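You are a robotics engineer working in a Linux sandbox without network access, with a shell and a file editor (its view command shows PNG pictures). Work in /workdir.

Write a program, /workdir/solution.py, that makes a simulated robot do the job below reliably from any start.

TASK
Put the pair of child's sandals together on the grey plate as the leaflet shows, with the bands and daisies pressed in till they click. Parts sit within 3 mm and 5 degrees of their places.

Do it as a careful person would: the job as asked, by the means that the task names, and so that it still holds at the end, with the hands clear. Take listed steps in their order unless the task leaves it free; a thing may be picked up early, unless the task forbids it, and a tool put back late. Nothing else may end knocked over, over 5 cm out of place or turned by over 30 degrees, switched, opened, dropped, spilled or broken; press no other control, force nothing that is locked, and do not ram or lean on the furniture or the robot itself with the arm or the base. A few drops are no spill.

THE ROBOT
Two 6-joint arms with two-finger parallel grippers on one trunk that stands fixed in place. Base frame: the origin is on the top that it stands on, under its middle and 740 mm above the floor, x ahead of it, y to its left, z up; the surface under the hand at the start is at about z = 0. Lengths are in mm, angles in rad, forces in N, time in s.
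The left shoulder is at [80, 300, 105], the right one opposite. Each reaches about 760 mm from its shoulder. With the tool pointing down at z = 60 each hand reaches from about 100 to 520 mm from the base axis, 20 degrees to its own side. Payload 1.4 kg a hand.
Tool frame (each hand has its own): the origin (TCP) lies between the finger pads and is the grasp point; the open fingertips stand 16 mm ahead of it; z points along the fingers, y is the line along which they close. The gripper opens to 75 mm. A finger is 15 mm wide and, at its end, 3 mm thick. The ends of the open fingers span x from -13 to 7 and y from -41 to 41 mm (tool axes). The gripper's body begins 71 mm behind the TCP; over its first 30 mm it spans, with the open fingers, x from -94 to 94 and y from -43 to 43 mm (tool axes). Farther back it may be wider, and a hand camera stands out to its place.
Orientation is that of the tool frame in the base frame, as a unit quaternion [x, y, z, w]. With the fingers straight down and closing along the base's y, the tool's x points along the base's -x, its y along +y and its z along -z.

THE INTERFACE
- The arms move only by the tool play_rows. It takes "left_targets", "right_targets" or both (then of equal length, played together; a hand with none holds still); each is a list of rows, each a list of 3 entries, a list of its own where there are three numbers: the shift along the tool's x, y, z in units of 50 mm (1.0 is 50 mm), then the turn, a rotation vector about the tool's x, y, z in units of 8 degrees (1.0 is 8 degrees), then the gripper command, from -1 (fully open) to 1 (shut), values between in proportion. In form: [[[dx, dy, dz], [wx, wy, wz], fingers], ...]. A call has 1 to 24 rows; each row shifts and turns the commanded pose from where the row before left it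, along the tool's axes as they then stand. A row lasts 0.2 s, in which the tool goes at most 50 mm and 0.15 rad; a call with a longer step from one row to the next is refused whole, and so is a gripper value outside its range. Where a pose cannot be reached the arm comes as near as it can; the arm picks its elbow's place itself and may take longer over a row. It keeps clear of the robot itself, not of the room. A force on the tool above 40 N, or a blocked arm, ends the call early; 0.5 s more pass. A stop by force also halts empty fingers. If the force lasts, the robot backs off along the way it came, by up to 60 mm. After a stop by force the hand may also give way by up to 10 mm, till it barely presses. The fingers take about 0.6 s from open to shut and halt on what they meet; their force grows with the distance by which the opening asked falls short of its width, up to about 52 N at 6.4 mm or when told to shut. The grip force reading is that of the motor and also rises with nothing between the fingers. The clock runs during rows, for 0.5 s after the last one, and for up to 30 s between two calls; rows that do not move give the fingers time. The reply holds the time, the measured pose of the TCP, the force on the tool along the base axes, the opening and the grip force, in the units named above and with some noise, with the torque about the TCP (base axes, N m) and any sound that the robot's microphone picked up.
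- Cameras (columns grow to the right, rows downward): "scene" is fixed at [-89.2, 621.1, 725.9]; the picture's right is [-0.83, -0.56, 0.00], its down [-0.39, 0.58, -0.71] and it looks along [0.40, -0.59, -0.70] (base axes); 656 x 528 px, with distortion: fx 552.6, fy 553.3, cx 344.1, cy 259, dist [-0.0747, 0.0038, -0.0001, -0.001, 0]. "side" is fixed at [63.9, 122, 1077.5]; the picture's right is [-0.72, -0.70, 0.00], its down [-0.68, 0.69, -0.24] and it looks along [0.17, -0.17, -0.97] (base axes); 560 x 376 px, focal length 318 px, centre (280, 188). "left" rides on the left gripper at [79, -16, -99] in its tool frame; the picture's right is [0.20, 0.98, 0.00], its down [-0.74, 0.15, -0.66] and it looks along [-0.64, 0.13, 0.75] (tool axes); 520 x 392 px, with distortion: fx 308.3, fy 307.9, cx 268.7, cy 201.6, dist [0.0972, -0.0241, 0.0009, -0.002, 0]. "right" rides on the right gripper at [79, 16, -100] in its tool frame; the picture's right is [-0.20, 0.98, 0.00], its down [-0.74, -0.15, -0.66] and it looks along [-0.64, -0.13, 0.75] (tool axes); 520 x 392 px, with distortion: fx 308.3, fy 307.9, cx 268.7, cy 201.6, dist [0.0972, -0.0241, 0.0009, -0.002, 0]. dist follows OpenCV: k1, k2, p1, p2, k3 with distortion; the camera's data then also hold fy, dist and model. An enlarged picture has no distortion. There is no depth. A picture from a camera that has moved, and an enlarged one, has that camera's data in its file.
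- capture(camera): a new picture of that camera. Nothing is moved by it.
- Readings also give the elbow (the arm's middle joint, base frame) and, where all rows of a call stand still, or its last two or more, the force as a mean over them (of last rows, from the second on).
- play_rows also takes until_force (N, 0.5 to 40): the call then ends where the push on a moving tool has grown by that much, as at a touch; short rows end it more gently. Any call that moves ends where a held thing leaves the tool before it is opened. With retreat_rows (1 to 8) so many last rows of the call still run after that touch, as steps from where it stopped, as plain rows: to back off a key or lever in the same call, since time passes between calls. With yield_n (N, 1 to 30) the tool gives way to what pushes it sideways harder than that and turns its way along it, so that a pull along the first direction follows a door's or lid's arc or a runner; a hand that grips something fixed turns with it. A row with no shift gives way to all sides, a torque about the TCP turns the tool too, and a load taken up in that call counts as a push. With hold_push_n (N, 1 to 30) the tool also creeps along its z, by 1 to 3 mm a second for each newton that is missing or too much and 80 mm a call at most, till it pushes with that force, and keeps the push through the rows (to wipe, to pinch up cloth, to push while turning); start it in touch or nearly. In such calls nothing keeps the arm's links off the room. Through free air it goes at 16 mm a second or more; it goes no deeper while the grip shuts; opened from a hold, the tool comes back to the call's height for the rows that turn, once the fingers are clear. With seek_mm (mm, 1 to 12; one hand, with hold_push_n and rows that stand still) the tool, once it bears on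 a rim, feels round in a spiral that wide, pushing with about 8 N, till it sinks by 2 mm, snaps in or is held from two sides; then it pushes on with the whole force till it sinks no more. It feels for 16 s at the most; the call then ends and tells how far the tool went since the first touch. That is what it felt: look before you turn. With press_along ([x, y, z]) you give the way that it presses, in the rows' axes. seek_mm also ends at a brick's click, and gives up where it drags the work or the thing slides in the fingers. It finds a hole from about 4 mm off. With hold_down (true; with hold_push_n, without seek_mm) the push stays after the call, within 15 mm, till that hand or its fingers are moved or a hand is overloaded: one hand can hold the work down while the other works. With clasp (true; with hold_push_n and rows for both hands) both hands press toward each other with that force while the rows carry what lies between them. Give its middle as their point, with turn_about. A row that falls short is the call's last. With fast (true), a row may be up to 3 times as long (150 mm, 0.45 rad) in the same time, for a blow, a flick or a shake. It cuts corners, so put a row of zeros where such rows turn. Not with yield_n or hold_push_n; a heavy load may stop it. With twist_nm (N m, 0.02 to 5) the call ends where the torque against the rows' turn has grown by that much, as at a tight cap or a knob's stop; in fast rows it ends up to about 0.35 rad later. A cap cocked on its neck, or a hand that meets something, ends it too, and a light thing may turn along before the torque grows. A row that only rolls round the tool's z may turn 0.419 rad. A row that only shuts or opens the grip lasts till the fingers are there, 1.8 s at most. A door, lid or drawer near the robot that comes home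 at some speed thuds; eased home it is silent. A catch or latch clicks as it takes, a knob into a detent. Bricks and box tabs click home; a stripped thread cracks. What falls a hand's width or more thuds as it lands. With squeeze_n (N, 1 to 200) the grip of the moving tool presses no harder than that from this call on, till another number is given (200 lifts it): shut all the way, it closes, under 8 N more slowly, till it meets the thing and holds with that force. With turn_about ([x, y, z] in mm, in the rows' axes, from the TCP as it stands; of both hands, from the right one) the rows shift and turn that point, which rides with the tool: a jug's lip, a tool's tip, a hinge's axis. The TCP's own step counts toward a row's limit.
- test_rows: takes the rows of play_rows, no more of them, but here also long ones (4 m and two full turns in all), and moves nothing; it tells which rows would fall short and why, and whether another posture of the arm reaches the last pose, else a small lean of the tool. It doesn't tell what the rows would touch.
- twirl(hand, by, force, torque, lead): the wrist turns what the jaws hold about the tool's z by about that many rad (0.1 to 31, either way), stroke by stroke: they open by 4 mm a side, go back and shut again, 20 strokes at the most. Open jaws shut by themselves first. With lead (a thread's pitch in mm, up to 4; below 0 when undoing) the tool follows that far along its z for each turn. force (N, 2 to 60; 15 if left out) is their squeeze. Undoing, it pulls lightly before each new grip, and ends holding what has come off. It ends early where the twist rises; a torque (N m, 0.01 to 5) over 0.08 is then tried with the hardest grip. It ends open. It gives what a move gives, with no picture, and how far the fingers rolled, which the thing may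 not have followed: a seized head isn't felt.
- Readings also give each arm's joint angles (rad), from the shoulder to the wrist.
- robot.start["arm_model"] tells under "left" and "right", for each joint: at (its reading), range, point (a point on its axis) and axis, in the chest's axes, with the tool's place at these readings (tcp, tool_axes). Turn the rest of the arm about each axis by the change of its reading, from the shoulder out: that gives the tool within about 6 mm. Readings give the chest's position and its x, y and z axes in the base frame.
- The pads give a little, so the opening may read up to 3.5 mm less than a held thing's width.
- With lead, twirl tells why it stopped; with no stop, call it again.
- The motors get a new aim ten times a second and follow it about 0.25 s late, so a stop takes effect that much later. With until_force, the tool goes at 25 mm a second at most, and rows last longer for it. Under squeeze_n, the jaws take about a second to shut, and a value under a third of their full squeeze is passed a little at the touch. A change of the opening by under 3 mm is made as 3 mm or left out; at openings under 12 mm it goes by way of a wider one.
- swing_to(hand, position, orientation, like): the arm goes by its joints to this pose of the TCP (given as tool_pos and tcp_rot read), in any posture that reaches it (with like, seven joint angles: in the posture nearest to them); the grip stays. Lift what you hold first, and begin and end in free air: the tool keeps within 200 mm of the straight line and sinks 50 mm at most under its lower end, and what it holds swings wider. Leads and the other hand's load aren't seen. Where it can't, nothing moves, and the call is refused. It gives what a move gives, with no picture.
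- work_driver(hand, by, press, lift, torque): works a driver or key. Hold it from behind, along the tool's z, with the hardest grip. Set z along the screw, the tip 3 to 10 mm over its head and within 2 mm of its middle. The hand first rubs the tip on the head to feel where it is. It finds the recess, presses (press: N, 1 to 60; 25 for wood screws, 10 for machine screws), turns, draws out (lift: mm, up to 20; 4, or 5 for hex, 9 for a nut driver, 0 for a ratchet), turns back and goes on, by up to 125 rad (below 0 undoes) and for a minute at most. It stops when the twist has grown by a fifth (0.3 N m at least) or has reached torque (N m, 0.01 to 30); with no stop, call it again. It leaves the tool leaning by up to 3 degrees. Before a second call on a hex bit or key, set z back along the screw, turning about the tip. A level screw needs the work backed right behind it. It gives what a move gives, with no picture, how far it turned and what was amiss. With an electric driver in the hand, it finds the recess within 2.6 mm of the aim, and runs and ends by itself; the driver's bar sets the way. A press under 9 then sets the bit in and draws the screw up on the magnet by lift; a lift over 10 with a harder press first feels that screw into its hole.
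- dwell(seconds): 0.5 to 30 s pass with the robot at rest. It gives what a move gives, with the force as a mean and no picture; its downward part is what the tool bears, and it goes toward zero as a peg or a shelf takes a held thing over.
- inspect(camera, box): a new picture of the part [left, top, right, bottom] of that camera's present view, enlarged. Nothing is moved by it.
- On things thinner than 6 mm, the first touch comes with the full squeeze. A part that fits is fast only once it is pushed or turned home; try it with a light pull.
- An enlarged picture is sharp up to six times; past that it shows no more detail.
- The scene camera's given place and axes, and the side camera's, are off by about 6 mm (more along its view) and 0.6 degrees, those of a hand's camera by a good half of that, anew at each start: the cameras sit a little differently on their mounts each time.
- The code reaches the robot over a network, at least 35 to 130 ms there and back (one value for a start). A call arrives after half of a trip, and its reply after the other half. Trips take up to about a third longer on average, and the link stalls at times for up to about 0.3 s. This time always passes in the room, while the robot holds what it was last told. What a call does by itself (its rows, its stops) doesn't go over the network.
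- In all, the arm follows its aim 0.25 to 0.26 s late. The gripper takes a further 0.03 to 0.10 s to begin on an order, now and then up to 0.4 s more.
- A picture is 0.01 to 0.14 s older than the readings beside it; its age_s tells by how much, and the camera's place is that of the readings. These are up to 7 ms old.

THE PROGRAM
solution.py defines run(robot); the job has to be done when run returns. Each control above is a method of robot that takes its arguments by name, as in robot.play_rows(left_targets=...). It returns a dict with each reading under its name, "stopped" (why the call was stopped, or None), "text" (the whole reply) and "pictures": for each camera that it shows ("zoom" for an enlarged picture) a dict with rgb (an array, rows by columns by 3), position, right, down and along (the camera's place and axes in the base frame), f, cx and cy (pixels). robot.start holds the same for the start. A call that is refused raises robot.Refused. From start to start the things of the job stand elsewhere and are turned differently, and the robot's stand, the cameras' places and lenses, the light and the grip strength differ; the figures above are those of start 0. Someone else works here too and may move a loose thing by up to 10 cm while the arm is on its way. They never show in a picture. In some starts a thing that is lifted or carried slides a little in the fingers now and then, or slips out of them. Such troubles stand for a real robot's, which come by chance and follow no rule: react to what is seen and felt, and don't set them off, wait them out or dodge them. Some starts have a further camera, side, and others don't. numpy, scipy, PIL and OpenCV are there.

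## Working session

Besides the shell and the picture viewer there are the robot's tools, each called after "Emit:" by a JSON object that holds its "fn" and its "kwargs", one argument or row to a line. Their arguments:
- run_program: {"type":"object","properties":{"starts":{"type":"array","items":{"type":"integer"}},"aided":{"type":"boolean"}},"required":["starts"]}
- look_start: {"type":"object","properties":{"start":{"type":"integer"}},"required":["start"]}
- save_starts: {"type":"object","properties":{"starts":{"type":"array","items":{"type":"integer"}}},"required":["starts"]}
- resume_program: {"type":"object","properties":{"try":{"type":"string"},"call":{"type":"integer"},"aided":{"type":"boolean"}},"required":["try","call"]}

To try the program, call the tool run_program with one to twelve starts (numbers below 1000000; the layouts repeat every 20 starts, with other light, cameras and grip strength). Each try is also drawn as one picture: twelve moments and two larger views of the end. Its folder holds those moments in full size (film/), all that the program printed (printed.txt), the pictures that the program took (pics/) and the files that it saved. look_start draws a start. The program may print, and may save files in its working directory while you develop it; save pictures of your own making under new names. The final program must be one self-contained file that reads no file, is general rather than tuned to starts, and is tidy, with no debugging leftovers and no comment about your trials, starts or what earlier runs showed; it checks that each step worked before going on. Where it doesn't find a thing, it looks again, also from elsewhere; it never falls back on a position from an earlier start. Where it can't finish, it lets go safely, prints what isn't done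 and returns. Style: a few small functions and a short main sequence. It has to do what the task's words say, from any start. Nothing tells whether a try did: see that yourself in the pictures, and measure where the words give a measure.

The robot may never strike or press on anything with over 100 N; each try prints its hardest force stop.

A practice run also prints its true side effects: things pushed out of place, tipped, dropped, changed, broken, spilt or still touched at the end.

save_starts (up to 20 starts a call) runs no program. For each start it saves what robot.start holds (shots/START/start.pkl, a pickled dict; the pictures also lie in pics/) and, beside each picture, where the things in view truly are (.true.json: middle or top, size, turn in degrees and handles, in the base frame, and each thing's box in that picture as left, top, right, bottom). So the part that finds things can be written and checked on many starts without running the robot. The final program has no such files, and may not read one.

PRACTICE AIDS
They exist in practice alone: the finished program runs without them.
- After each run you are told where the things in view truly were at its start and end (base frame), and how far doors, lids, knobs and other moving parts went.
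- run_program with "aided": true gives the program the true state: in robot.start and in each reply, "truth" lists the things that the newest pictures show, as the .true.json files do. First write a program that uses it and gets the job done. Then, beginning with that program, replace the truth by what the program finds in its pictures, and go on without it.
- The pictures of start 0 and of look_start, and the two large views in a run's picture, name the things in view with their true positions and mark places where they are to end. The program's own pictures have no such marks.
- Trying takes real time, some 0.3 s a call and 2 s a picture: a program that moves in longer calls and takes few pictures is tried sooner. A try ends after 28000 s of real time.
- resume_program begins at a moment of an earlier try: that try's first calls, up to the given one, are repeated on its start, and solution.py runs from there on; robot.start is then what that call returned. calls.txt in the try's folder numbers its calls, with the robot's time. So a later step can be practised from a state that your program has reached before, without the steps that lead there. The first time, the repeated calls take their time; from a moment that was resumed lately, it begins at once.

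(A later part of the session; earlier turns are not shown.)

```bash
cd /workdir && cat src/i_plan.py
```

```text
# ---------------------------------------------------------------- choosing how to hold a part

STAND_OFF = 35
SYMMETRY = {'daisy': 6, **dict.fromkeys(BANDS, 2), **dict.fromkeys(SOLES, 1)}
ENTRY = {'tread': 8, 'cork': 19, 'footbed': 5, 'daisy': DAISY_PEG, **dict.fromkeys(BANDS, PEG_LENGTH)}
PARTED = {'instep': 10, 'middle': 10, 'toe': 6, 'daisy': 0}
UP = np.array([0, 0, 1.])
SKEWS = [(shift(z=12) @ nudge((0, 0, 0, x, 0, z)) @ shift(z=-12), cost)
         for turns, cost in (([(0, 0)], 0), (circle(.22, 8), 1.6), (circle(.45, 12), 5)) for x, z in turns]


def grips(kind, side):
    """Where fingers may close on a part: place, closing axis, approach, depth in the hand, width, opening, cost, fit for pressing."""
    if kind in SOLES:
        closing, lowest = (-.1 * SIDE[side], 1, 0), {'tread': .7, 'cork': 3, 'footbed': -1}[kind]
        for x, rise in itertools.product((-34, -46), (0, 1.5, 3)):
            yield (x, SIDE[side] * (6.6 + .1 * x), lowest + rise), closing, -UP, TIP, 55.7, 71, .4 * rise - .005 * x, True
    elif kind == 'daisy':
        for k, (depth, opening, cost) in itertools.product(range(6), ((11, 38, 0), (13, 38, .3), (13.5, 32, 2))):
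            yield UP * DAISY_THICKNESS / 2, turn('z', k * np.pi / 6)[:3, 0], -UP, depth, DAISY_WIDTH, opening, cost + .2 * (k % 2), True
    else:
        line, normals = arch(kind, side, 13)
        across = np.cross((line[-1] - line[0]), UP)
        for place, normal in zip(line[1:-1], normals[1:-1]):
            for depth, opening, cost in ((7, 31, .4), (11, 31, .65), (12.5, 24, 2)):
                yield place, across, -normal, depth, BAND_WIDTH, opening, cost + .03 * abs(place[1]), abs(place[1]) < 12
            for depth, opening, cost in ((11, 21, .55), (14, 21, .7), (17, 15, 3)):
                yield place, normal, (1, 0, 0), depth, BAND_WALL, opening, cost, False


def in_the_way(points, width, opening):
    """Whether points, given in the tool's frame, lie where the fingers come in or close."""
    x, y, z = np.moveaxis(points, -1, 0)
    front, back, thick = [np.interp(z, FINGER[::-1, 0], FINGER[::-1, k]) for k in (1, 2, 4)]
    beside = (abs(y) > max(width / 2 + 1.8, 6.5)) & (abs(y) < opening / 2 + thick + 2.5)
    return ((beside & (z < TIP + 1.5) & (x < front + 1.5) & (x > back - 1.5)) | (z < -55)).any(-1)


class Grasps:
    """All ways to hold a part: the tool's poses in the part's frame, with the openings to come and to leave with."""

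    def __init__(self, body):
        leans = np.arange(-24, 25, 8) if body.kind in SOLES else np.arange(-180, 180, 15)
        turns = (turn('y', leans * DEGREE)[:, None] @ turn('z', np.array([0, np.pi]))).reshape(-1, 4, 4)
        found = []
        for place, closing, approach, depth, width, opening, cost, presses in grips(body.kind, body.side):
            y = unit(np.array(closing, float))
            x = unit(np.cross(y, approach))
            poses = frame(np.c_[x, y, np.cross(x, y)], place) @ turns @ shift(z=-depth)
            for T, points in zip(poses, apply(inv(poses), some(body.shape.cloud, 500))):
                if body.kind not in BANDS or not in_the_way(points, width, opening):
                    stand_off = max(STAND_OFF, TIP + 12 - points[abs(points[:, 0] + 5) < 22, 2].min())
                    found.append((T, shift(z=-stand_off), width, opening, cost, presses, place))
        self.poses, self.back, self.widths, self.openings, self.costs, self.presses, self.places = map(np.array, zip(*found))
        self.before, self.releases = self.poses @ self.back, np.maximum(self.openings - 5, self.widths + 6)


def difficulty(arm, relief, poses, openings, rise, steepest, reserve=.06, before=None):
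    """What speaks against tool poses, from which the tool also has to draw back and to rise; infinite if much."""
    ways = [arm.angles(T) for T in (poses, poses @ shift(z=-STAND_OFF) if before is None else before, shift(z=rise) @ poses)]
    spare, tilt = np.min([arm.slack(angles) for angles in ways], 0), np.arccos(np.clip(-poses[:, 2, 2], -1, 1))
    costs = np.full(len(poses), np.inf)
    for opening in np.unique(openings):
        i = np.flatnonzero((spare > reserve) & (tilt < steepest * DEGREE) & (openings == opening) & ~folded(arm.side, ways[0]))
        for angles in ways[:2]:
            i = i[clear_of([relief], arm_balls(arm, angles[i], opening))]
        tips = gripper_balls(arm.side, poses[i], opening)[0][0]
        narrow = sum((tips[..., 2] < relief.under(tips, radius)).any(-1) for radius in (3, 5))
        stretched = ramp(np.min([angles[i, 2] for angles in ways], 0), .9, .45) ** 2
        costs[i] = (tilt[i] / (.7 * steepest * DEGREE)) ** 2 + .04 / spare[i] + .5 * narrow + 2.5 * stretched
    return costs


class Planner:
    """Finds the grasps by which one part gets from where it is into its place; after each setback, somewhat other ones."""

    def __init__(self, rig, body, goal, relief, setbacks):
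        self.arms, self.body, self.relief, self.grasps, self.setbacks = rig.arms, body, relief, Grasps(body), setbacks
        self.goals = goal @ turn('z', np.arange(SYMMETRY[body.kind]) * 2 * np.pi / SYMMETRY[body.kind])
        usable = np.flatnonzero(self.grasps.presses)
        self.fitting = {side: np.full(len(self.grasps.poses), np.inf) for side in SIDE}
        for side in SIDE:
            self.fitting[side][usable] = self.fit_costs(side, self.grasps.poses[usable], usable).min(0)

    def fit_costs(self, side, poses, i, raised=2, steepest=46, reserve=.08):
        """For each of the part's equal places, what speaks against setting it in with these grasps."""
        limits = self.grasps.releases[i], ENTRY[self.body.kind] + 25, steepest, reserve
        return np.array([difficulty(self.arms[side], self.relief, shift(z=raised) @ goal @ poses, *limits)
                         for goal in self.goals]) + self.grasps.costs[i]

    def pick_costs(self, side, T, skew=np.eye(4)):
        grasps, poses = self.grasps, T @ self.grasps.poses @ skew
        return difficulty(self.arms[side], self.relief, poses, grasps.openings, 30, 85, before=poses @ grasps.back) + grasps.costs

    def nearest_goal(self, side, held, i):
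        """Which of the equal places suits a part that is held so, or None."""
        costs = self.fit_costs(side, held[None], [i], 4, 58, .03)[:, 0]
        return int(costs.argmin()) if self.grasps.presses[i] and np.isfinite(costs.min()) else None

    def meeting(self, giver, held, i, j):
        """A pose of the part in free air at which the other hand can take it with grasp j, or None."""
        random, n = np.random.default_rng(self.setbacks), 2500
        poses = frame(Rotation.random(n, random).as_matrix(), random.uniform((220, -100, 120), (400, 100, 230), (n, 3)))
        giving, taking = self.arms[giver], self.arms[other(giver)]
        ways = [(arm, arm.angles(poses @ G), self.grasps.openings[k]) for arm, G, k in (
            (giving, held, i), (giving, held @ shift(z=-STAND_OFF), i), (taking, self.grasps.poses[j], j), (taking, self.grasps.before[j], j))]
        spare = np.min([arm.slack(angles) for arm, angles, _ in ways], 0)
        against_white = (poses @ self.grasps.poses[j] @ taking.mount.T)[:, 2, 2] * (self.body.kind == 'daisy')
        for k in np.argsort(poses[:, 2, 3] / 600 - np.minimum(spare, .35) + .1 * against_white)[:12]:
            balls = [arm_balls(arm, angles[k:k + 1], opening) for arm, angles, opening in ways]
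            if (spare[k] > .1 and not any(folded(arm.side, angles[k]) for arm, angles, _ in ways)
                    and all(clear_of([self.relief], groups, 12)[0] for groups in balls)
                    and clear_of([Balls((centres[0], radius) for centres, radius in balls[0])], balls[2])[0]):
                return poses[k]
        return None

    def takeovers(self, giver, held, i, costs, tries):
        """The grasps of the other hand, the cheapest first, that leave room for the giving one, each with a meeting."""
        grasps, taker = self.grasps, other(giver)
        giving = Balls(gripper_balls(giver, held, grasps.openings[i]) + gripper_balls(giver, held, grasps.widths[i]))
        facing = grasps.poses[:, :3, 2] @ held[:3, 2]
        apart = (facing < .5) & ((length(grasps.places - grasps.places[i]) > 16) | (self.body.kind == 'daisy'))
        order = np.flatnonzero(apart & np.isfinite(costs))
        order = order[np.argsort(costs[order] + np.random.default_rng(self.setbacks).random(len(order)) * bool(self.setbacks))]
        for room, j in itertools.product((1, -1), order[:tries]):
            way = (grasps.poses[[j]], grasps.widths[j]), (between(grasps.before[j], grasps.poses[j], 4), grasps.openings[j])
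            if all(clear_of([giving], gripper_balls(taker, *stage), room).all() for stage in way):
                meeting = self.meeting(giver, held, i, j)
                if meeting is not None:
                    yield j, meeting

    def handover(self, giver, held, i, twice=True):
        """The other hand's grasp and the meeting, on the way to a grasp that sets the part in; or None."""
        taker = other(giver)
        for step in self.takeovers(giver, held, i, self.fitting[taker], 40):
            return step
        away = np.random.default_rng(0).random(len(self.grasps.costs)) + self.grasps.presses * (self.body.kind in BANDS)
        for j, meeting in itertools.islice(self.takeovers(giver, held, i, away, 200 * twice), 12):
            if self.handover(taker, self.grasps.poses[j], j, False):
                return j, meeting
        return None

    def lies_loose(self):
        """Whether it is a small part whose pegs stand in no holes, so that it may be turned and pushed."""
        T = self.body.pose.T
        return self.body.kind not in SOLES and not (T[2, 2] > .95 and T[2, 3] > 15)

    def is_hemmed_in(self):
        costs = (self.pick_costs(side, self.body.pose.T, skew) for skew, _ in SKEWS for side in SIDE)
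        return self.lies_loose() and not any(np.isfinite(cost).any() for cost in costs)

    def pick(self, shunned=()):
        """The hand and the grasp to pick the part up with, and how much askew to come if there is no room to come straight."""
        sole, T, skews = self.body.kind in SOLES, self.body.pose.T, SKEWS if self.lies_loose() else SKEWS[:1]
        costs = {side: np.array([self.pick_costs(side, T, skew) + cost for skew, cost in skews]) for side in SIDE}
        for side, i in shunned:
            costs[side] += 2 * (length(self.grasps.poses[:, :3, 3] - self.grasps.poses[i, :3, 3]) < 6)
        picks = sorted((cost + min(self.fitting[side][i], 4 + 4 * sole), side, i)
                       for side in SIDE for i, cost in enumerate(costs[side].min(0)) if np.isfinite(cost))
        if not picks:
            raise Trouble('no grasp reaches it')
        side, i = next(((side, i) for twice, (_, side, i) in itertools.product((False, True), picks[:80])
                        if sole or np.isfinite(self.fitting[side][i]) or self.handover(side, self.grasps.poses[i], i, twice)), picks[0][1:])
        return side, i, SKEWS[costs[side][:, i].argmin()][0]

    def pressing(self):
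        """The hand to push the part down with, and its pose around the crown.

        A loose band leans over if the soft wrist swerves. So the wrist belongs right over the fingertips,
        and these side by side across the band."""
        grid = itertools.product(range(-24, 25, 2), (0, -3, 3, -7, 7, -12, 12, -18, 18), range(0, 360, 30))
        sideways, forward, roll = np.array(list(grid)).T * DEGREE
        leans = frame(self.goals[0, :3, :3]) @ turn('y', forward) @ turn('x', np.pi + sideways) @ turn('z', roll)
        touches = leans @ shift(x=np.clip(50 * leans[:, 2, 0], -5, 5), z=-TIP)
        crown, options = apply(self.body.pose.T, self.body.shape.crown), []
        for side, arm in self.arms.items():
            poses = shift(*crown) @ touches
            wrists = (arm.base() @ links(side, np.nan_to_num(arm.angles(poses)))[3])[:, :2, 3]
            costs = difficulty(arm, self.relief, poses, np.full(len(poses), PARTED[self.body.kind]), 30, 35)
            costs += length(wrists - crown[:2]) / 15 + 8 * abs(forward) + 2 * abs(np.cos(roll))
            options.append((costs.min() + length(crown - arm.foot[:3, 3]) / 300, side, touches[costs.argmin()]))
        cost, side, touch = min(options)
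        if np.isinf(cost):
            raise Trouble('no hand reaches it')
        return side, touch

    def strokes(self, points, n=20000):
        """Random ways for shut fingertips through the points, from behind them: the first pose, and the shifts from there."""
        random = np.random.default_rng(self.setbacks)
        headings, rolls = turn('z', random.uniform(0, 2 * np.pi, (2, n)))
        behind = ((points - points.mean(0)) @ headings[:, :3, 0].T).min(0) - random.uniform(3, 14, n)
        starts = (shift(*points.mean(0)) @ headings @ shift(behind, random.normal(0, 2.5, n), random.uniform(-4, 2, n))
                  @ turn('y', random.normal(np.pi, .3, n)) @ turn('x', random.normal(0, .15, n)) @ rolls @ shift(z=-TIP))
        moves = headings[:, None, :3, 0] * np.linspace(0, random.uniform(35, 130, n), 12, axis=1)[..., None]
        fingers = apply(starts, np.vstack([*finger_rings(1), *finger_rings(-1)]))
        free = ~Relief([self.body]).hits(fingers, FINE).any(1)
        for k in range(12):
            free[free] = ~self.relief.hits(fingers[free] + moves[free, k, None], 2).any(1)
        return starts[free], moves[free]

    def sweep(self):
        """The hand, and its poses before and after, to push the part out to more open ground."""
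        points = apply(self.body.pose.T, some(self.body.shape.cloud, 60))
        starts, moves = self.strokes(points)
        ends, options = points.mean(0) + .85 * moves[:, -1], []
        jamming = self.relief.hits(points + 2 * UP + moves[:, :, None], 0).mean((1, 2))
        costs = 30 * jamming + (self.relief.under(ends, 24) - self.relief.under(ends, 0)) / 5 + length(moves[:, -1]) / 100
        for k, (side, arm) in itertools.product(np.argsort(costs)[:60], self.arms.items()):
            poses = frame(position=moves[k]) @ starts[k]
            options.append((costs[k] + difficulty(arm, self.relief, poses, np.zeros(12), 40, 60).max(), side, k))
        cost, side, k = min(options, default=(np.inf, None, None))
        if np.isinf(cost):
            raise Trouble('no finger gets behind it')
        return side, starts[k], shift(*moves[k, -1]) @ starts[k]

    def resting_place(self, side, held, i):
        """A low pose on an even spot at which to put the part down, if possible so that it can then be set in."""
        random, n, sole = np.random.default_rng(self.setbacks), 6000, self.body.kind in SOLES
        spins = turn('z', random.uniform(0, 2 * np.pi, (2, n)))
        lying = np.eye(4) if sole else turn('y', np.pi - random.uniform(0, 1, n)) @ spins[1] @ frame(held[:3, :3].T)
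        poses = shift(*random.uniform((150, -330), (430, 330), (n, 2)).T) @ spins[0] @ lying
        points = apply(poses, some(self.body.shape.cloud, 150))
        ground, height = self.relief.under(points, 5 if sole else 20), points[..., 2].mean(1) - points[..., 2].min(1)
        around = ground if sole else self.relief.under(points + at_height(circle(22, points.shape[1]), 0), 0)
        poses[:, 2, 3] += (ground - points[..., 2]).max(1)
        uneven = ground.max(1) - (around.mean(1) if sole else around.min(1)) + 2 * np.maximum(ground.max(1) - 17, 0) + .3 * height
        order = np.argsort(uneven + 99 * (self.arms[side].slack(self.arms[side].angles(poses @ held)) < .06))[:400]
        costs = difficulty(self.arms[side], self.relief, shift(z=2) @ poses[order] @ held, self.grasps.openings[[i] * 400], 40, 85)
        poses = poses[order[np.isfinite(costs)]]
        for T in poses[:150]:
            if any(np.isfinite(self.pick_costs(hand, shift(z=1) @ T) + self.fitting[hand]).any() for hand in SIDE):
                return T
        if not len(poses):
            raise Trouble('there is no room to put it down')
        return poses[0]
```

```bash
cd /workdir && cat src/k_job.py src/l_main.py
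```

```text
# ---------------------------------------------------------------- the steps of the job

PROUD = {'daisy': 3.7, **dict.fromkeys(BANDS, 5), **dict.fromkeys(SOLES, 2.5)}
BASES = {'tread': 'plate', 'cork': 'tread', 'footbed': 'cork', 'daisy': 'toe', **dict.fromkeys(BANDS, 'footbed')}


class Part:
    """One part on its way into its place."""

    def __init__(self, hands, kind, side):
        self.hands, self.rig, self.scene = hands, hands.rig, hands.scene
        self.body, self.plate = self.scene.bodies[kind, side], self.scene.bodies['plate', None]
        self.base = self.scene.bodies.get((BASES[kind], side), self.plate)
        self.clicks_before, self.shunned, self.plan, self.turned, self.pressed = np.inf, [], None, np.eye(4), 0
        self.setbacks = 0

    def goal(self):
        kind, side = self.body.kind, self.body.side
        across = peg_places(kind, side).mean(0) if kind in BANDS else (0, SIDE[side] * SOLE_OFFSET * (kind == 'tread'))
        return self.base.where() @ shift(*across, {**THICKNESS, 'toe': SOCKET_TOP, 'plate': 0}[self.base.kind])

    def beneath(self):
        """The bodies of the work by which the part's place is seen."""
        work = [one for one in self.scene.others(self.body) if one.pose is self.plate.pose]
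        covered = [(BASES[one.kind], one.side) for one in work if one.kind in SOLES]
        return [one for one in work if (one.kind, one.side) not in covered and (self.body.kind in SOLES or one.side == self.body.side)]

    def miss(self):
        """How far the part's holes or pegs are at the most beside their places, and how far above them."""
        marks = self.body.shape.marks
        off = apply(inv(self.goal() @ self.turned) @ self.hands.pose_of(self.body), marks) - marks
        return length(off[:, :2]).max(), off[:, 2].max()

    def clicked(self):
        return self.body.kind not in SOLES and self.rig.clicks > self.clicks_before

    def is_in(self):
        beside, above = self.miss()
        on_fingertips = 2 if self.body.holder and self.body.kind == 'tread' else 0
        return self.clicked() or (beside < 2.8 and -2.5 < above < PROUD[self.body.kind] + on_fingertips)

    def is_home(self):
        return not self.body.holder and (self.is_in() if self.body.kind in SOLES else self.clicked())

    def hinders(self, part):
        """How much of another part, or of its place, lies under this one."""
        points = apply(np.array([part.body.pose.T, part.goal()]), part.body.shape.cloud)
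        return Relief([self.body]).hits(points, FINE).mean()

    def pick(self):
        hands, body, grasps = self.hands, self.body, self.plan.grasps
        side, i, skew = self.plan.pick(self.shunned)
        dbg('pick', body.kind, body.side, side, grasps.places[i], grasps.widths[i], 'tilt', np.degrees(np.arccos(-(body.pose.T @ grasps.poses[i])[2, 2])).round(), 'at', mmdeg(body.pose.T).round(), 'skew', mmdeg(skew)[3:], 'cost', grasps.costs[i])  #D
        self.shunned.append((side, i))
        hands.park(other(side))
        self.rig.set_fingers(side, grasps.openings[i])
        hands.bring(side, body.pose.T @ grasps.poses[i] @ skew @ grasps.back[i])
        if body.kind == 'daisy' and hands.is_turned_over(body, side):
            return
        hands.take(side, body, grasps, i, [side], skew)
        hands.lift(side, 30)
        hands.look_at(body, [side], sure=spread(4, 8))

    def hand_over(self, j, meeting):
        hands, body, grasps = self.hands, self.body, self.plan.grasps
        giver, taker, opening = body.holder, other(body.holder), grasps.openings[body.grasp]
        dbg('hand over', grasps.places[j], grasps.widths[j], mmdeg(meeting).round())  #D
        hands.park(taker)
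        hands.bring(giver, meeting @ inv(body.pose.T))
        self.rig.set_fingers(taker, grasps.openings[j])
        hands.bring(taker, hands.pose_of(body) @ grasps.before[j])
        hands.take(taker, body, grasps, j, [giver, taker])
        hands.let_go(giver, opening)
        hands.look_at(body, [giver, taker], sure=spread(4, 8))

    def put_down(self):
        hands, body, side = self.hands, self.body, self.body.holder
        tool = self.plan.resting_place(side, inv(body.pose.T), body.grasp) @ inv(body.pose.T)
        dbg('put down', mmdeg(tool @ body.pose.T).round())  #D
        hands.park(other(side))
        hands.bring(side, shift(z=35) @ tool)
        self.rig.go(side, shift(z=-5) @ tool, 3, until_force=8)
        hands.let_go(side, self.plan.grasps.openings[body.grasp])
        if body.kind not in SOLES:
            hands.search(body)

    def push_out(self):
        """Pushes the part out of a nook with shut fingertips."""
        hands, body = self.hands, self.body
        side, start, end = self.plan.sweep()
        dbg('push out', side, mmdeg(body.pose.T).round(), mmdeg(start).round(), (end - start)[:2, 3].round())  #D
        hands.park(other(side))
        self.rig.set_fingers(side, 0, squeeze_n=12)
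        hands.bring(side, start @ shift(z=-STAND_OFF))
        for short in (14, 0):
            hands.look_at(body, [side], self.beneath(), hidden=True)
            self.rig.go(side, start @ shift(z=-short), 9, until_force=10)
        dbg('  behind it', werr(self.rig.tool(side), start), self.rig.reply['stopped'])  #D
        self.rig.go(side, end, 5, until_force=10)
        dbg('  pushed', werr(self.rig.tool(side), end), self.rig.reply['stopped'])  #D
        body.pose.T = shift(*(self.rig.tool(side) - start)[:2, 3]) @ body.pose.T
        self.rig.go(side, self.rig.tool(side) @ shift(z=-STAND_OFF))
        hands.search(body)

    def tool_at(self, height):
        return self.goal() @ self.turned @ shift(z=height) @ inv(self.body.pose.T)

    def hover(self):
        """Brings the part over its place and the other hand's camera beside it; returns the cameras that see it."""
        hands, body, side, entry = self.hands, self.body, self.body.holder, ENTRY[self.body.kind]
        hands.park(other(side))
        hands.bring(side, self.tool_at(entry + 24))
        points = apply(self.goal() @ self.turned @ shift(z=entry), some(body.shape.cloud, 60))
        low, *later = [hands.arm_at(side, T) for T in (self.tool_at(entry), self.tool_at(0), self.tool_at(0) @ shift(z=-STAND_OFF))]
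        distances = 165 + .6 * body.shape.radius, 320
        return [side] + [other(side)] * hands.observe(other(side), points, distances, [hands.eye(side)], [low], later)

    def line_up(self, cameras, heights):
        """Brings the part just over its place in stages, with a look before each."""
        hands, body, entry = self.hands, self.body, ENTRY[self.body.kind]
        for height in heights:
            hands.look_at(body, cameras, self.beneath())
            dbg_miss(self)  #D
            hands.go(body.holder, self.tool_at(entry + height))
        for _ in range(3):
            if self.miss()[0] > 1:
                dbg_miss(self)  #D
                hands.go(body.holder, self.tool_at(entry + heights[-1]))

    def lower(self, cameras, aside):
        """Lowers the part, at first only so far that it cannot jam; tells whether it went in."""
        body, entry, self.clicks_before = self.body, ENTRY[self.body.kind], self.rig.clicks
        for height, step in [(entry - 6.5, 10)] * (entry > 8) + [(-4, 6)]:
            self.rig.go(body.holder, shift(*aside) @ self.tool_at(height), step, until_force=11)
            dbg('in', self.rig.reply['stopped'] and self.rig.reply['stopped'][:17], self.rig.reply.get('heard'))  #D
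            dbg_miss(self)  #D
            if self.clicked():
                return True
            self.hands.look_at(body, cameras, self.beneath(), hidden=body.kind == 'daisy')
            dbg_miss(self)  #D
            if height > 0 and self.miss()[1] > height + 3.5:
                return False
        return self.is_in()

    def press(self):
        """Pushes the part down with the fingertips till it clicks: each time harder, and against the way that it leaned."""
        hands, body = self.hands, self.body
        side, touch = self.plan.pressing()
        way = way_of_giving(side, self.rig.arms[side].angles(shift(*apply(body.pose.T, body.shape.crown)) @ touch))

        def tips_at(height):
            return shift(*apply(body.pose.T, body.shape.crown) + (height * way if height < 5 else height * UP)) @ touch

        hands.park(other(side))
        self.rig.set_fingers(side, PARTED[body.kind], squeeze_n=12)
        hands.bring(side, tips_at(30))
        self.pressed, against = self.pressed + 1, np.zeros(2)
        for force in (20, 22, 25, 28):
            for height in (12, 4):
                hands.look_at(body, [side], self.beneath(), spread(1, 1.5))
                hands.go(side, tips_at(height))
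            dbg('over', werr(self.rig.tool(side), tips_at(4)), self.rig.reply[side + '_ft_force'])  #D
            self.rig.go(side, shift(*against) @ tips_at(-26), 1.5, until_force=force)
            against -= .8 * np.clip((self.rig.tool(side) - tips_at(0))[:2, 3], -8, 8)
            dbg('press', side, way, self.rig.opening(side), force, self.rig.reply['stopped'] and self.rig.reply['stopped'][:17], self.rig.reply.get('heard'), werr(self.rig.tool(side), tips_at(0)), self.rig.reply[side + '_ft_force'])  #D
            self.rig.go(side, tips_at(25))
            if self.clicked():
                break
        hands.look_at(body, [side], self.beneath())
        dbg_miss(self)  #D

    def set_in(self):
        hands, body, side = self.hands, self.body, self.body.holder
        cameras = self.hover()
        for attempt, aside in enumerate([(0, 0), (0, 0), *circle(1.3, 4)]):
            self.line_up(cameras, (9, 3, 3)[attempt > 0:])
            if self.lower(cameras, aside):
                hands.let_go(side, self.plan.grasps.releases[body.grasp])
                hands.look_at(body, cameras, self.beneath())
                dbg_miss(self)  #D
                return
            hands.lift(side, ENTRY[body.kind] + 12 - self.miss()[1])
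            if self.plan.nearest_goal(side, inv(body.pose.T), body.grasp) is None:
                return
        self.put_down()

    def advance(self):
        """Takes the next step that the part's state calls for."""
        body = self.body
        self.plan = Planner(self.rig, body, self.goal(), Relief(self.scene.others(body)), self.setbacks)
        if not body.holder:
            ready = body.kind not in SOLES and self.is_in() and self.pressed < 2 * len(self.shunned)
            return self.press() if ready else self.pick()
        hold = body.holder, inv(body.pose.T), body.grasp
        k = self.plan.nearest_goal(*hold)
        if k is not None:
            self.turned = inv(self.plan.goals[0]) @ self.plan.goals[k]
            return self.set_in()
        step = body.kind not in SOLES and self.plan.handover(*hold)
        return self.hand_over(*step) if step else self.put_down()

    def regain(self):
        """Finds out where the part is after a step has failed."""
        hands, body, side = self.hands, self.body, self.body.holder
        if side:
            self.rig.set_fingers(side, 0)
            if hands.feels(side, self.plan.grasps.widths[body.grasp]):
                return self.find_in_hand()
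            hands.let_go(side, 40)
            body.pose.T[2, 3] = UNSEEN
        hands.search(body)
        if not self.is_in() and self.plan.is_hemmed_in():
            self.push_out()

    def find_in_hand(self):
        hands, body, side = self.hands, self.body, self.body.holder
        hands.park(other(side))
        hands.lift(side, np.clip(140 - self.rig.tool(side)[2, 3], 0, 40))
        place = apply(self.rig.tool(side), (0, 0, 15))
        seen = hands.observe(other(side), place + 25 * AROUND, (150, 250), [hands.eye(side)], [hands.arm_at(side, self.rig.tool(side))])
        cameras = [side] + [other(side)] * seen
        try:
            hands.look_at(body, cameras, sure=spread(6, 12))
        except Trouble:
            self.put_down()

    def assemble(self):
        """Works on the part till it is home."""
        failed, reason, self.clicks_before = 0, 'it would not go home', self.rig.clicks
        for _ in range(36):
            try:
                self.regain() if failed else self.advance()
                failed = 0
            except Exception as error:
                failed, reason, self.setbacks = failed + 1, error, self.setbacks + 1
                dbg_error(error)  #D
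                dbg('TROUBLE', error, self.rig.reply.get('heard'))  #D
            if self.is_home() and (self.clicked() or not failed):
                return self.join()
            if failed > 4:
                break
        if self.body.holder:
            with contextlib.suppress(Trouble):
                self.put_down()
        raise Trouble(f'the {self.body.side} {self.body.kind} could not be set in: {reason}')

    def join(self):
        """From now on the part moves with the plate."""
        goal = self.goal()
        off = six(inv(goal) @ self.hands.pose_of(self.body)) * (1, 1, 0, 0, 0, 1) * (self.body.kind in SOLES)
        self.body.local = inv(self.plate.pose.T) @ goal @ nudge(off)
        self.body.pose, self.body.holder = self.plate.pose, None


class Sandal:
    """A finished sandal, which the pressing may have pushed off its print."""

    def __init__(self, hands, side):
        self.hands, self.rig, self.scene, self.side = hands, hands.rig, hands.scene, side
        self.plate, self.parts = self.scene.bodies['plate', None], {kind: self.scene.bodies[kind, side] for kind in ORDER}

    def points(self):
        return apply(self.plate.where(), some(self.plate.shape.cloud, 60))

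    def look(self, cameras):
        """Measures where it stands on the plate; tells whether both were seen."""
        plate, shown = self.plate, [self.plate, *[self.parts[kind] for kind in ('footbed', *BANDS)]]
        views = self.hands.pictures(cameras, plate, 10)
        watched = self.scene.watch(views, shown)
        plate.pose.set(plate.pose.T, STEADY)
        track(watched, [plate.pose] + plays(views), (8, 5, 3))
        plate.pose.set(plate.pose.T, SLIDING)
        own = Pose(plate.pose.T, SLIDING)
        for part in self.parts.values():
            part.pose = own
        sightings = track(self.scene.watch(views, shown), [plate.pose, own], (5, 3, 2, 1.2))
        dbg_refine(views, shown, [one.pose.T for one in shown], sightings)  #D
        for part in self.parts.values():
            part.pose, part.local = plate.pose, inv(plate.pose.T) @ part.where()
        dbg('SANDAL', self.side, cameras, mmdeg(self.off()).round(1))  #D
        return all(share > .5 and count > 25 for share, count in [support(sightings, one) for one in shown[:2]])

    def place(self):
        return self.plate.where() @ shift(0, SIDE[self.side] * SOLE_OFFSET, self.parts['footbed'].local[2, 3])

    def off(self):
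        return inv(self.place()) @ self.parts['footbed'].where()

    def is_within(self, mm):
        off = six(self.off())
        return length(off[:2]) < mm and abs(off[5]) < mm * DEGREE

    def check(self):
        """Looks at it from above, if need be with either hand; tells whether it stands on its print."""
        for hand in (self.side, other(self.side)):
            self.hands.park(other(hand))
            if self.hands.observe(hand, self.points(), (260, 360), []) and self.look([hand]):
                return self.is_within(2.2)
        raise Trouble(f'the {self.side} sandal cannot be made out')

    def slide(self):
        """Takes it by the sides of its heel and slides it onto its print."""
        hands, rig, cork = self.hands, self.rig, self.parts['cork']
        plan = Planner(rig, Body('cork', self.side, cork.shape, cork.where()), cork.where(), Relief(self.scene.others()), 0)
        hand, i, _ = plan.pick()
        hands.park(other(hand))
        rig.set_fingers(hand, plan.grasps.openings[i])
        hands.bring(hand, cork.where() @ plan.grasps.before[i])
        low = hands.arm_at(hand, cork.where() @ plan.grasps.poses[i])
        cameras = [hand] + [other(hand)] * hands.observe(other(hand), self.points(), (260, 360), [hands.eye(hand)], [low])
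        try:
            for short in (16, 0):
                self.look(cameras)
                hands.go(hand, cork.where() @ plan.grasps.poses[i] @ shift(z=-short), 9, until_force=12)
            rig.set_fingers(hand, 0, squeeze_n=12)
            dbg('grip', hand, rig.opening(hand))  #D
            for _ in range(4):
                if self.look(cameras) and not self.is_within(.8):
                    hands.go(hand, self.place() @ inv(self.parts['footbed'].where()) @ rig.tool(hand), until_force=10)
        finally:
            hands.let_go(hand, plan.grasps.openings[i])

    def square_up(self):
        for _ in range(4):
            if self.check():
                return
            with contextlib.suppress(Trouble):
                self.slide()
        raise Trouble(f'the {self.side} sandal stands off its print')


def in_order(hands):
    """The parts in the leaflet's order; of a pair, first the one that lies in the other's way."""
    for kind in ORDER:
        first, second = [Part(hands, kind, side) for side in SIDE]
        yield from (first, second) if first.hinders(second) >= second.hinders(first) else (second, first)


def withdraw(hands):
    """Takes both hands away from the work; what one still holds is first lowered till it rests."""
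    for side in SIDE:
        with contextlib.suppress(Trouble):
            if hands.load(side):
                hands.rig.go(side, shift(z=-hands.rig.tool(side)[2, 3]) @ hands.rig.tool(side), 4, until_force=8)
                hands.let_go(side, 75)
            hands.park(side)


def run(robot):
    rig, hands, to_do = Rig(robot), None, list(itertools.product((*ORDER, 'final check'), SIDE))
    try:
        hands = Hands(rig, survey(rig))
        for part in in_order(hands):
            dbg_part(part)  #D
            part.assemble()
            to_do.remove((part.body.kind, part.body.side))
        for side in SIDE:
            Sandal(hands, side).square_up()
            to_do.remove(('final check', side))
        print('Both sandals are put together.')
    except Exception as error:
        dbg_error(error)  #D
        print(f'Stopped: {error}. Not done:', ', '.join(f'{side} {kind}' for kind, side in to_do))
    if hands:
        withdraw(hands)
```

```bash
cd /workdir && cat src/h_room.py src/j_hands.py
```

```text
# ---------------------------------------------------------------- keeping clear

FINE, COARSE = 1, 5
SWEEP = (560, 560, 480, 330, 260, 170)


@functools.cache
def gripper_skin(side, opening):
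    """Points on a gripper: close together on the fingertips, wide apart on the rest."""
    def skin(pieces, spacing):
        faces = [piece[corners] for piece in pieces for corners in ConvexHull(piece).simplices]
        return thin_out(np.vstack([fill(face, spacing) for face in faces]), spacing)

    pieces = gripper_pieces(side, opening)
    tips, rest = skin([pieces[0], pieces[3]], 2.5), skin(pieces[1:3] + pieces[4:], 8)
    return np.vstack([tips, rest[rest[:, 2] > -14]]), rest[rest[:, 2] <= -14]


def gripper_balls(side, T, opening):
    return list(zip([apply(T, points) for points in gripper_skin(side, int(opening + .9))], (FINE, COARSE)))


def arm_balls(arm, angles, opening, load=None):
    """An arm and what it holds as groups of balls: their centres and their radius."""
    tool = arm.base() @ links(arm.side, angles)[-1]
    carried = [(apply(tool @ load.pose.T, some(load.shape.cloud, 400)), COARSE)] if load else []
    return gripper_balls(arm.side, tool, opening) + [(arm.limbs(angles), LIMB)] + carried


def folded(side, angles):
    """Whether the hand's camera comes too near its own forearm."""
    frames = links(side, angles)
    return length(apply(frames[2], LIMBS[1][1]) - apply(frames[-1], [(88, -16 * SIDE[side], -110)])).min(-1) < 75


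class Balls:
    """Groups of balls that stand still."""

    def __init__(self, groups):
        self.trees = [(cKDTree(centres), radius) for centres, radius in groups]

    def hits(self, points, radius):
        hit = np.zeros(points.shape[:-1], bool)
        for tree, own in self.trees:
            reach = radius + own + 2
            near = ((points > tree.mins - reach) & (points < tree.maxes + reach)).all(-1)
            hit[near] |= tree.query(points[near], distance_upper_bound=reach)[0] < reach
        return hit


class Relief:
    """How high things stand over the table, for each square mm."""
    CORNER, SIZE = np.array([-250, -850]), np.array([1100, 1700])

    def __init__(self, bodies):
        clouds = [apply(body.where(), body.shape.cloud) for body in bodies if not body.holder]
        wall = along(np.array([165, -900, 700]), np.array([165, 900, 700]), 1)
        clouds += [apply(body.pose.T, wall) for body in bodies if body.kind == 'leaflet']
        clouds += [at_height(circle(55, 200) + (x, y), top) for x, y, top in ((0, 0, 900), (60, 300, 140), (60, -300, 140))]
        points, heights = np.vstack(clouds), np.zeros(self.SIZE, np.float32)
        np.maximum.at(heights, self.cells(points), points[:, 2])
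        self.widened = {0: cv2.morphologyEx(heights, cv2.MORPH_CLOSE, np.ones((6, 6), np.uint8)[1:, 1:])}

    def cells(self, points):
        return tuple(np.clip(points[..., k] - self.CORNER[k], 0, self.SIZE[k] - 1).astype(int) for k in (0, 1))

    def under(self, points, radius):
        if radius not in self.widened:
            self.widened[radius] = cv2.dilate(self.widened[0], np.ones((2 * radius + 1,) * 2, np.uint8))
        return self.widened[radius][self.cells(points)]

    def hits(self, points, radius):
        return points[..., 2] < self.under(points, radius) + radius - FINE


def clear_of(obstacles, groups, extra=0):
    """For each of many postures, whether its balls touch none of the obstacles."""
    clear = np.ones(len(groups[0][0]), bool)
    for obstacle, (centres, radius) in itertools.product(obstacles, groups):
        clear[clear] = ~obstacle.hits(centres[clear], radius + extra).any(-1)
    return clear


def free_way(arm, start, end, obstacles, opening, load):
    """Joint angles that lead from start to end, with the more room to spare the farther they are from both; or None."""
    def free(steps):
        away = np.minimum(length((steps - start) * SWEEP), length((steps - end) * SWEEP))
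        clear = (away < 50) | ~folded(arm.side, steps) & (arm.slack(steps) > .03)
        for beyond, extra in ((110, 9), (60, 4), (15, 0)):
            i = np.flatnonzero(clear & (away > beyond))
            clear[i], away[i] = clear_of(obstacles, arm_balls(arm, steps[i], opening, load), extra), 0
        return clear

    random, ends = np.random.default_rng(0), np.array([start, end])
    raised = np.vstack([ends + by * np.array([0, -1, .5, 0, 0, 0]) for by in (.1, .2, .45)])
    stops = np.vstack([raised, inverse(arm.side, links(arm.side, ends)[-1] @ shift(z=-30)), REST,
                       np.tile(raised, (4, 1)) + random.normal(0, .15, (24, 6)), raised.mean(0) + random.normal(0, .4, (40, 6))])
    stops = stops[arm.slack(stops) > .03]
    stops, checked = np.vstack([ends, stops[free(stops)]]), set()
    costs = length((stops[:, None] - stops) * SWEEP) + 60
    for _ in range(250):
        way, towards = [0], dijkstra(costs, indices=1, return_predecessors=True)[1]
        while way[-1] > 1 or len(way) == 1:
            way.append(towards[way[-1]])
        if way[-1] < 0:
            return None
        for a, b in zip(way, way[1:]):
            steps = np.linspace(stops[a], stops[b], int(costs[a, b] / 12))
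            if (a, b) not in checked and not (free(steps[::4]).all() and free(steps).all()):
                costs[a, b] = costs[b, a] = np.inf
                break
            checked.add((a, b))
        else:
            return list(stops[way[1:]])
    return None


def vantage(arm, now, points, obstacles, screens, backdrop, distances, other_eyes):
    """Free joint angles from which a hand's camera sees the points past the screens.

    The best come first: those that look from another side than the other eyes, and not against the backdrop."""
    random, n, middle = np.random.default_rng(0), 4000, points.mean(0)
    distance, tilt = random.uniform(*distances, n), np.arccos(random.uniform(.3, 1, n))
    cameras = (shift(*middle) @ turn('z', random.uniform(0, 2 * np.pi, n)) @ turn('y', np.pi - tilt)
               @ turn('z', random.uniform(0, 2 * np.pi, n)) @ shift(z=-distance) @ turn('x', random.uniform(-.35, 0, n)))
    angles = arm.angles(cameras @ inv(arm.mount.T))
    keep = np.flatnonzero((arm.slack(angles) > .08) & ~folded(arm.side, angles))[:600]
    cameras, angles, eyes = cameras[keep], angles[keep], cameras[keep, :3, 3]
    u, v, depth = np.moveaxis(apply(inv(cameras), points), -1, 0)
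    seen = (abs(u) < .75 * depth) & (v > -.58 * depth) & (v < .25 * depth) & ((v < -.12 * depth) | (abs(u) < .2 * depth))
    lines = points[:, None] + unit(eyes[:, None] - points)[:, :, None] * np.arange(12, 170, 6.)[:, None]
    for screen in screens:
        seen &= ~screen.hits(lines, 0).any(-1)
    limbs = arm.limbs(angles)[:, None] - eyes[:, None, None]
    rays = unit(points - eyes[:, None])[:, :, None]
    seen &= ((length(np.cross(limbs, rays)) > LIMB) | ((limbs * rays).sum(-1) < 0)).all(-1)
    grazing = 2.5 * ramp(unit(eyes - middle)[:, 2], .65, .3)
    alike = sum(ramp(unit(eyes - middle) @ unit(eye - middle), .4, 1) for eye in other_eyes)
    seen_well = seen & ~backdrop.hits(points[:, None] + rays * np.arange(20, 400, 10.)[:, None], 0).any(-1)
    cost = 3 * (1 - seen_well.mean(1)) + 1.5 * alike + grazing + length(eyes - middle) / 300 + .05 * length(angles - now)
    for room, i in itertools.product((22, 13), np.argsort(cost)):
        if seen[i].mean() > .3 and clear_of(obstacles, arm_balls(arm, angles[i:i + 1], 75), room)[0]:
            yield angles[i]


# ---------------------------------------------------------------- moves and looks that mind the whole table

PARKED = np.array([-.5, -.3, 1.9, 1.4, 1.57, 0])
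STEADY, LYING, HELD = spread((3, 3, .8), (.3, .3, 1.5)), spread(4, 4), spread(2.5, 3)
SLIDING = spread((4, 4, .01), (.01, .01, 2))
AROUND = np.vstack([np.eye(3), -np.eye(3)])


class Hands:
    """The two hands, with what they hold and what they have to keep clear of."""

    def __init__(self, rig, scene):
        self.rig, self.scene = rig, scene

    def load(self, side):
        return next((body for body in self.scene.others() if body.holder == side), None)

    def pose_of(self, body):
        return body.origin(self.rig.postures)

    def eye(self, side):
        return (self.rig.tool(side) @ self.rig.arms[side].mount.T)[:3, 3]

    def arm_at(self, side, T, load=None):
        return Balls(arm_balls(self.rig.arms[side], self.rig.arms[side].angles(T), self.rig.opening(side), load))

    def obstacles(self, side):
        away = other(side)
        return [Relief(self.scene.others()), self.arm_at(away, self.rig.tool(away), self.load(away))]

    def go(self, side, T, step=15, **options):
        stopped = self.rig.go(side, T, step, **options)
        if stopped:
            raise Trouble(stopped)

    def lift(self, side, height):
        """Raises a hand straight up, and by drawing the arm in where that is out of reach."""
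        T = shift(z=height) @ self.rig.tool(side)
        stopped = self.rig.go(side, T, 8)
        if stopped == OUT_OF_REACH:
            missing = (T - self.rig.tool(side))[2, 3]
            stopped = self.rig.swing(side, [self.rig.postures[side].angles() + missing / 450 * np.array([0, -1.2, .3, -.15, 0, 0])])
        if stopped:
            raise Trouble(stopped)

    def try_travel(self, side, angles, obstacles):
        """Moves an arm to joint angles if there is a free way; tells whether there was one."""
        for _ in range(3):
            posture = self.rig.postures[side]
            way = free_way(posture.arm, posture.angles(), angles, obstacles, posture.opening, self.load(side))
            stopped = way and self.rig.swing(side, way)
            dbg_way(side, way)  #D
            if not stopped:
                return bool(way)
            if stopped != OUT_OF_REACH:
                break
        raise Trouble(stopped)

    def travel(self, side, angles):
        if length(angles - self.rig.postures[side].angles()) > .06 and not self.try_travel(side, angles, self.obstacles(side)):
            self.lift(side, 25)
            if not self.try_travel(side, angles, self.obstacles(side)):
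                raise Trouble('there is no free way')

    def bring(self, side, T):
        angles = self.rig.arms[side].angles(T)
        if np.isnan(angles).any():
            raise Trouble(OUT_OF_REACH)
        self.travel(side, angles)

    def observe(self, side, points, distances, other_eyes, screens=(), avoided=()):
        """Brings a hand's camera to where it sees the points; tells whether there is such a place."""
        posture, obstacles, leaflet = self.rig.postures[side], self.obstacles(side), self.scene.bodies['leaflet', None]
        backdrop = Balls([(apply(leaflet.pose.T, leaflet.shape.cloud), 6)])
        if posture.opening < 70:
            self.rig.set_fingers(side, 75)
        for farther in (1, 1.25, 1.6):
            places = vantage(posture.arm, posture.angles(), points, [*obstacles, *screens, *avoided],
                             [obstacles[0], *screens], backdrop, np.multiply(distances, farther), other_eyes)
            if any(self.try_travel(side, angles, obstacles) for angles in itertools.islice(places, 4)):
                return True
        return False

    def pictures(self, sides, body, margin):
        points = apply(self.pose_of(body), some(body.shape.cloud, 100))
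        return [self.rig.look(side, (points[:, None] + margin * AROUND).reshape(-1, 3)) for side in sides]

    def refine(self, views, body, beneath, sure):
        """Fits a body and the work beneath it to pictures; returns the share and the number of its edges that agree."""
        unknowns = [one.pose for one in [body, *beneath[:1]]]
        for pose, certainty in zip(unknowns, (sure, STEADY)):
            pose.set(pose.T, certainty)
        dbg_record(self, views, body, beneath, sure)  #D
        before = [one.origin(views[0].postures) for one in [body, *beneath]]  #D
        sightings = track(self.scene.watch(views, [body, *beneath]), unknowns + plays(views), (6, 4, 2.5, 1.5, 1))
        dbg_refine(views, [body, *beneath], before, sightings)  #D
        return support(sightings, body)

    def look_at(self, body, sides, beneath=(), sure=HELD, hidden=False):
        """Corrects a body's pose from new pictures, also where it has slid a little; a hidden one need not be recognised."""
        views, expected = self.pictures(sides, body, 25 if beneath else 12), body.pose.T
        share, count = self.refine(views, body, beneath, sure)
        if share < .7:
            new_share, new_count, T = self.scene.fit_near(body, views, expected)
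            if new_share > max(share + .1, .6) and new_count > count:
                body.pose.T = T
                share, count = self.refine(views, body, beneath, sure)
        if share < .45:
            body.pose.T = expected
            if not hidden:
                raise Trouble('it is not where it should be')

    def is_turned_over(self, daisy, side):
        """Whether a near look shows that a daisy lies the other way up; its pose is then corrected."""
        views = self.pictures([side], daisy, 12)
        (share, _, _), (other_share, _, T) = [self.scene.best_fit(daisy, views, [daisy.pose.T @ way]) for way in (np.eye(4), TURNED_OVER)]
        if other_share < max(share + .13, .7):
            return False
        daisy.pose.T = T
        return True

    def let_go(self, side, opening):
        """Opens the fingers and draws them back."""
        body = self.load(side)
        if body:
            body.pose, body.holder, body.local = Pose(self.pose_of(body), HELD), None, np.eye(4)
        self.rig.set_fingers(side, opening)
        self.rig.go(side, self.rig.tool(side) @ shift(z=-STAND_OFF))

    def take(self, side, body, grasps, i, cameras, skew=np.eye(4)):
        """Comes to a grasp in stages, with a look before each, and shuts the fingers."""
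        rig, width, outside = self.rig, grasps.widths[i], self.rig.tool(side)
        try:
            for sure, short, step in ((LYING, 16, 12), (HELD, 0, 9)):
                self.look_at(body, cameras, sure=sure)
                aim = self.pose_of(body) @ grasps.poses[i] @ skew @ shift(z=-short)
                stopped = rig.go(side, aim, step, until_force=12)
            for _ in range(2):
                if not stopped and body.kind not in SOLES and length((aim - rig.tool(side))[:3, 3]) > 1.3:
                    dbg('  closing', werr(rig.tool(side), aim))  #D
                    stopped = rig.go(side, aim, until_force=8)
            dbg('closed in', werr(rig.tool(side), aim), rig.reply['stopped'])  #D
            rig.set_fingers(side, 0, squeeze_n=12 if body.kind in SOLES else 30)
            dbg('grip', side, 'width', rig.opening(side), 'for', width, 'force', rig.reply[side + '_grip_force'])  #D
            if not self.feels(side, width, 2 if body.holder and width > BAND_WALL else 8):
                raise Trouble('the fingers missed it')
        except Trouble:
            rig.set_fingers(side, grasps.openings[i])
            rig.go(side, outside)
            raise
        body.holder, body.grasp, body.pose = side, i, Pose(inv(grasps.poses[i]), HELD)
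        if body.kind == 'tread':
            squash = np.clip(rig.opening(side) / (width + 1), .85, 1)
            body.local = grasps.poses[i] @ np.diag([1, squash, 1, 1]) @ body.pose.T

    def feels(self, side, width, excess=8):
        return max(width - 12, .4 * width) < self.rig.opening(side) < width + excess

    def park(self, *sides):
        for side in sides:
            self.travel(side, PARKED)

    def search(self, body):
        """Looks for a body around where it was, and then all over the table."""
        place, views, eyes = np.r_[body.pose.T[:2, 3], 20], [], []
        unknown = Balls([(place + at_height(circle(60, 8), 0), 60)])
        for side in sorted(SIDE, key=lambda side: -SIDE[side] * place[1]):
            self.park(other(side))
            for _ in range(3):
                if self.observe(side, place + at_height(circle(100), 20), (250, 350), eyes, avoided=[unknown]):
                    views.append(self.rig.look(side))
                    eyes.append(self.eye(side))
            if views and self.scene.find(body, views):
                return
        self.park(*SIDE)
        if not self.scene.find(body, look_round(self.rig)):
            raise Trouble('it is nowhere to be seen')
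```

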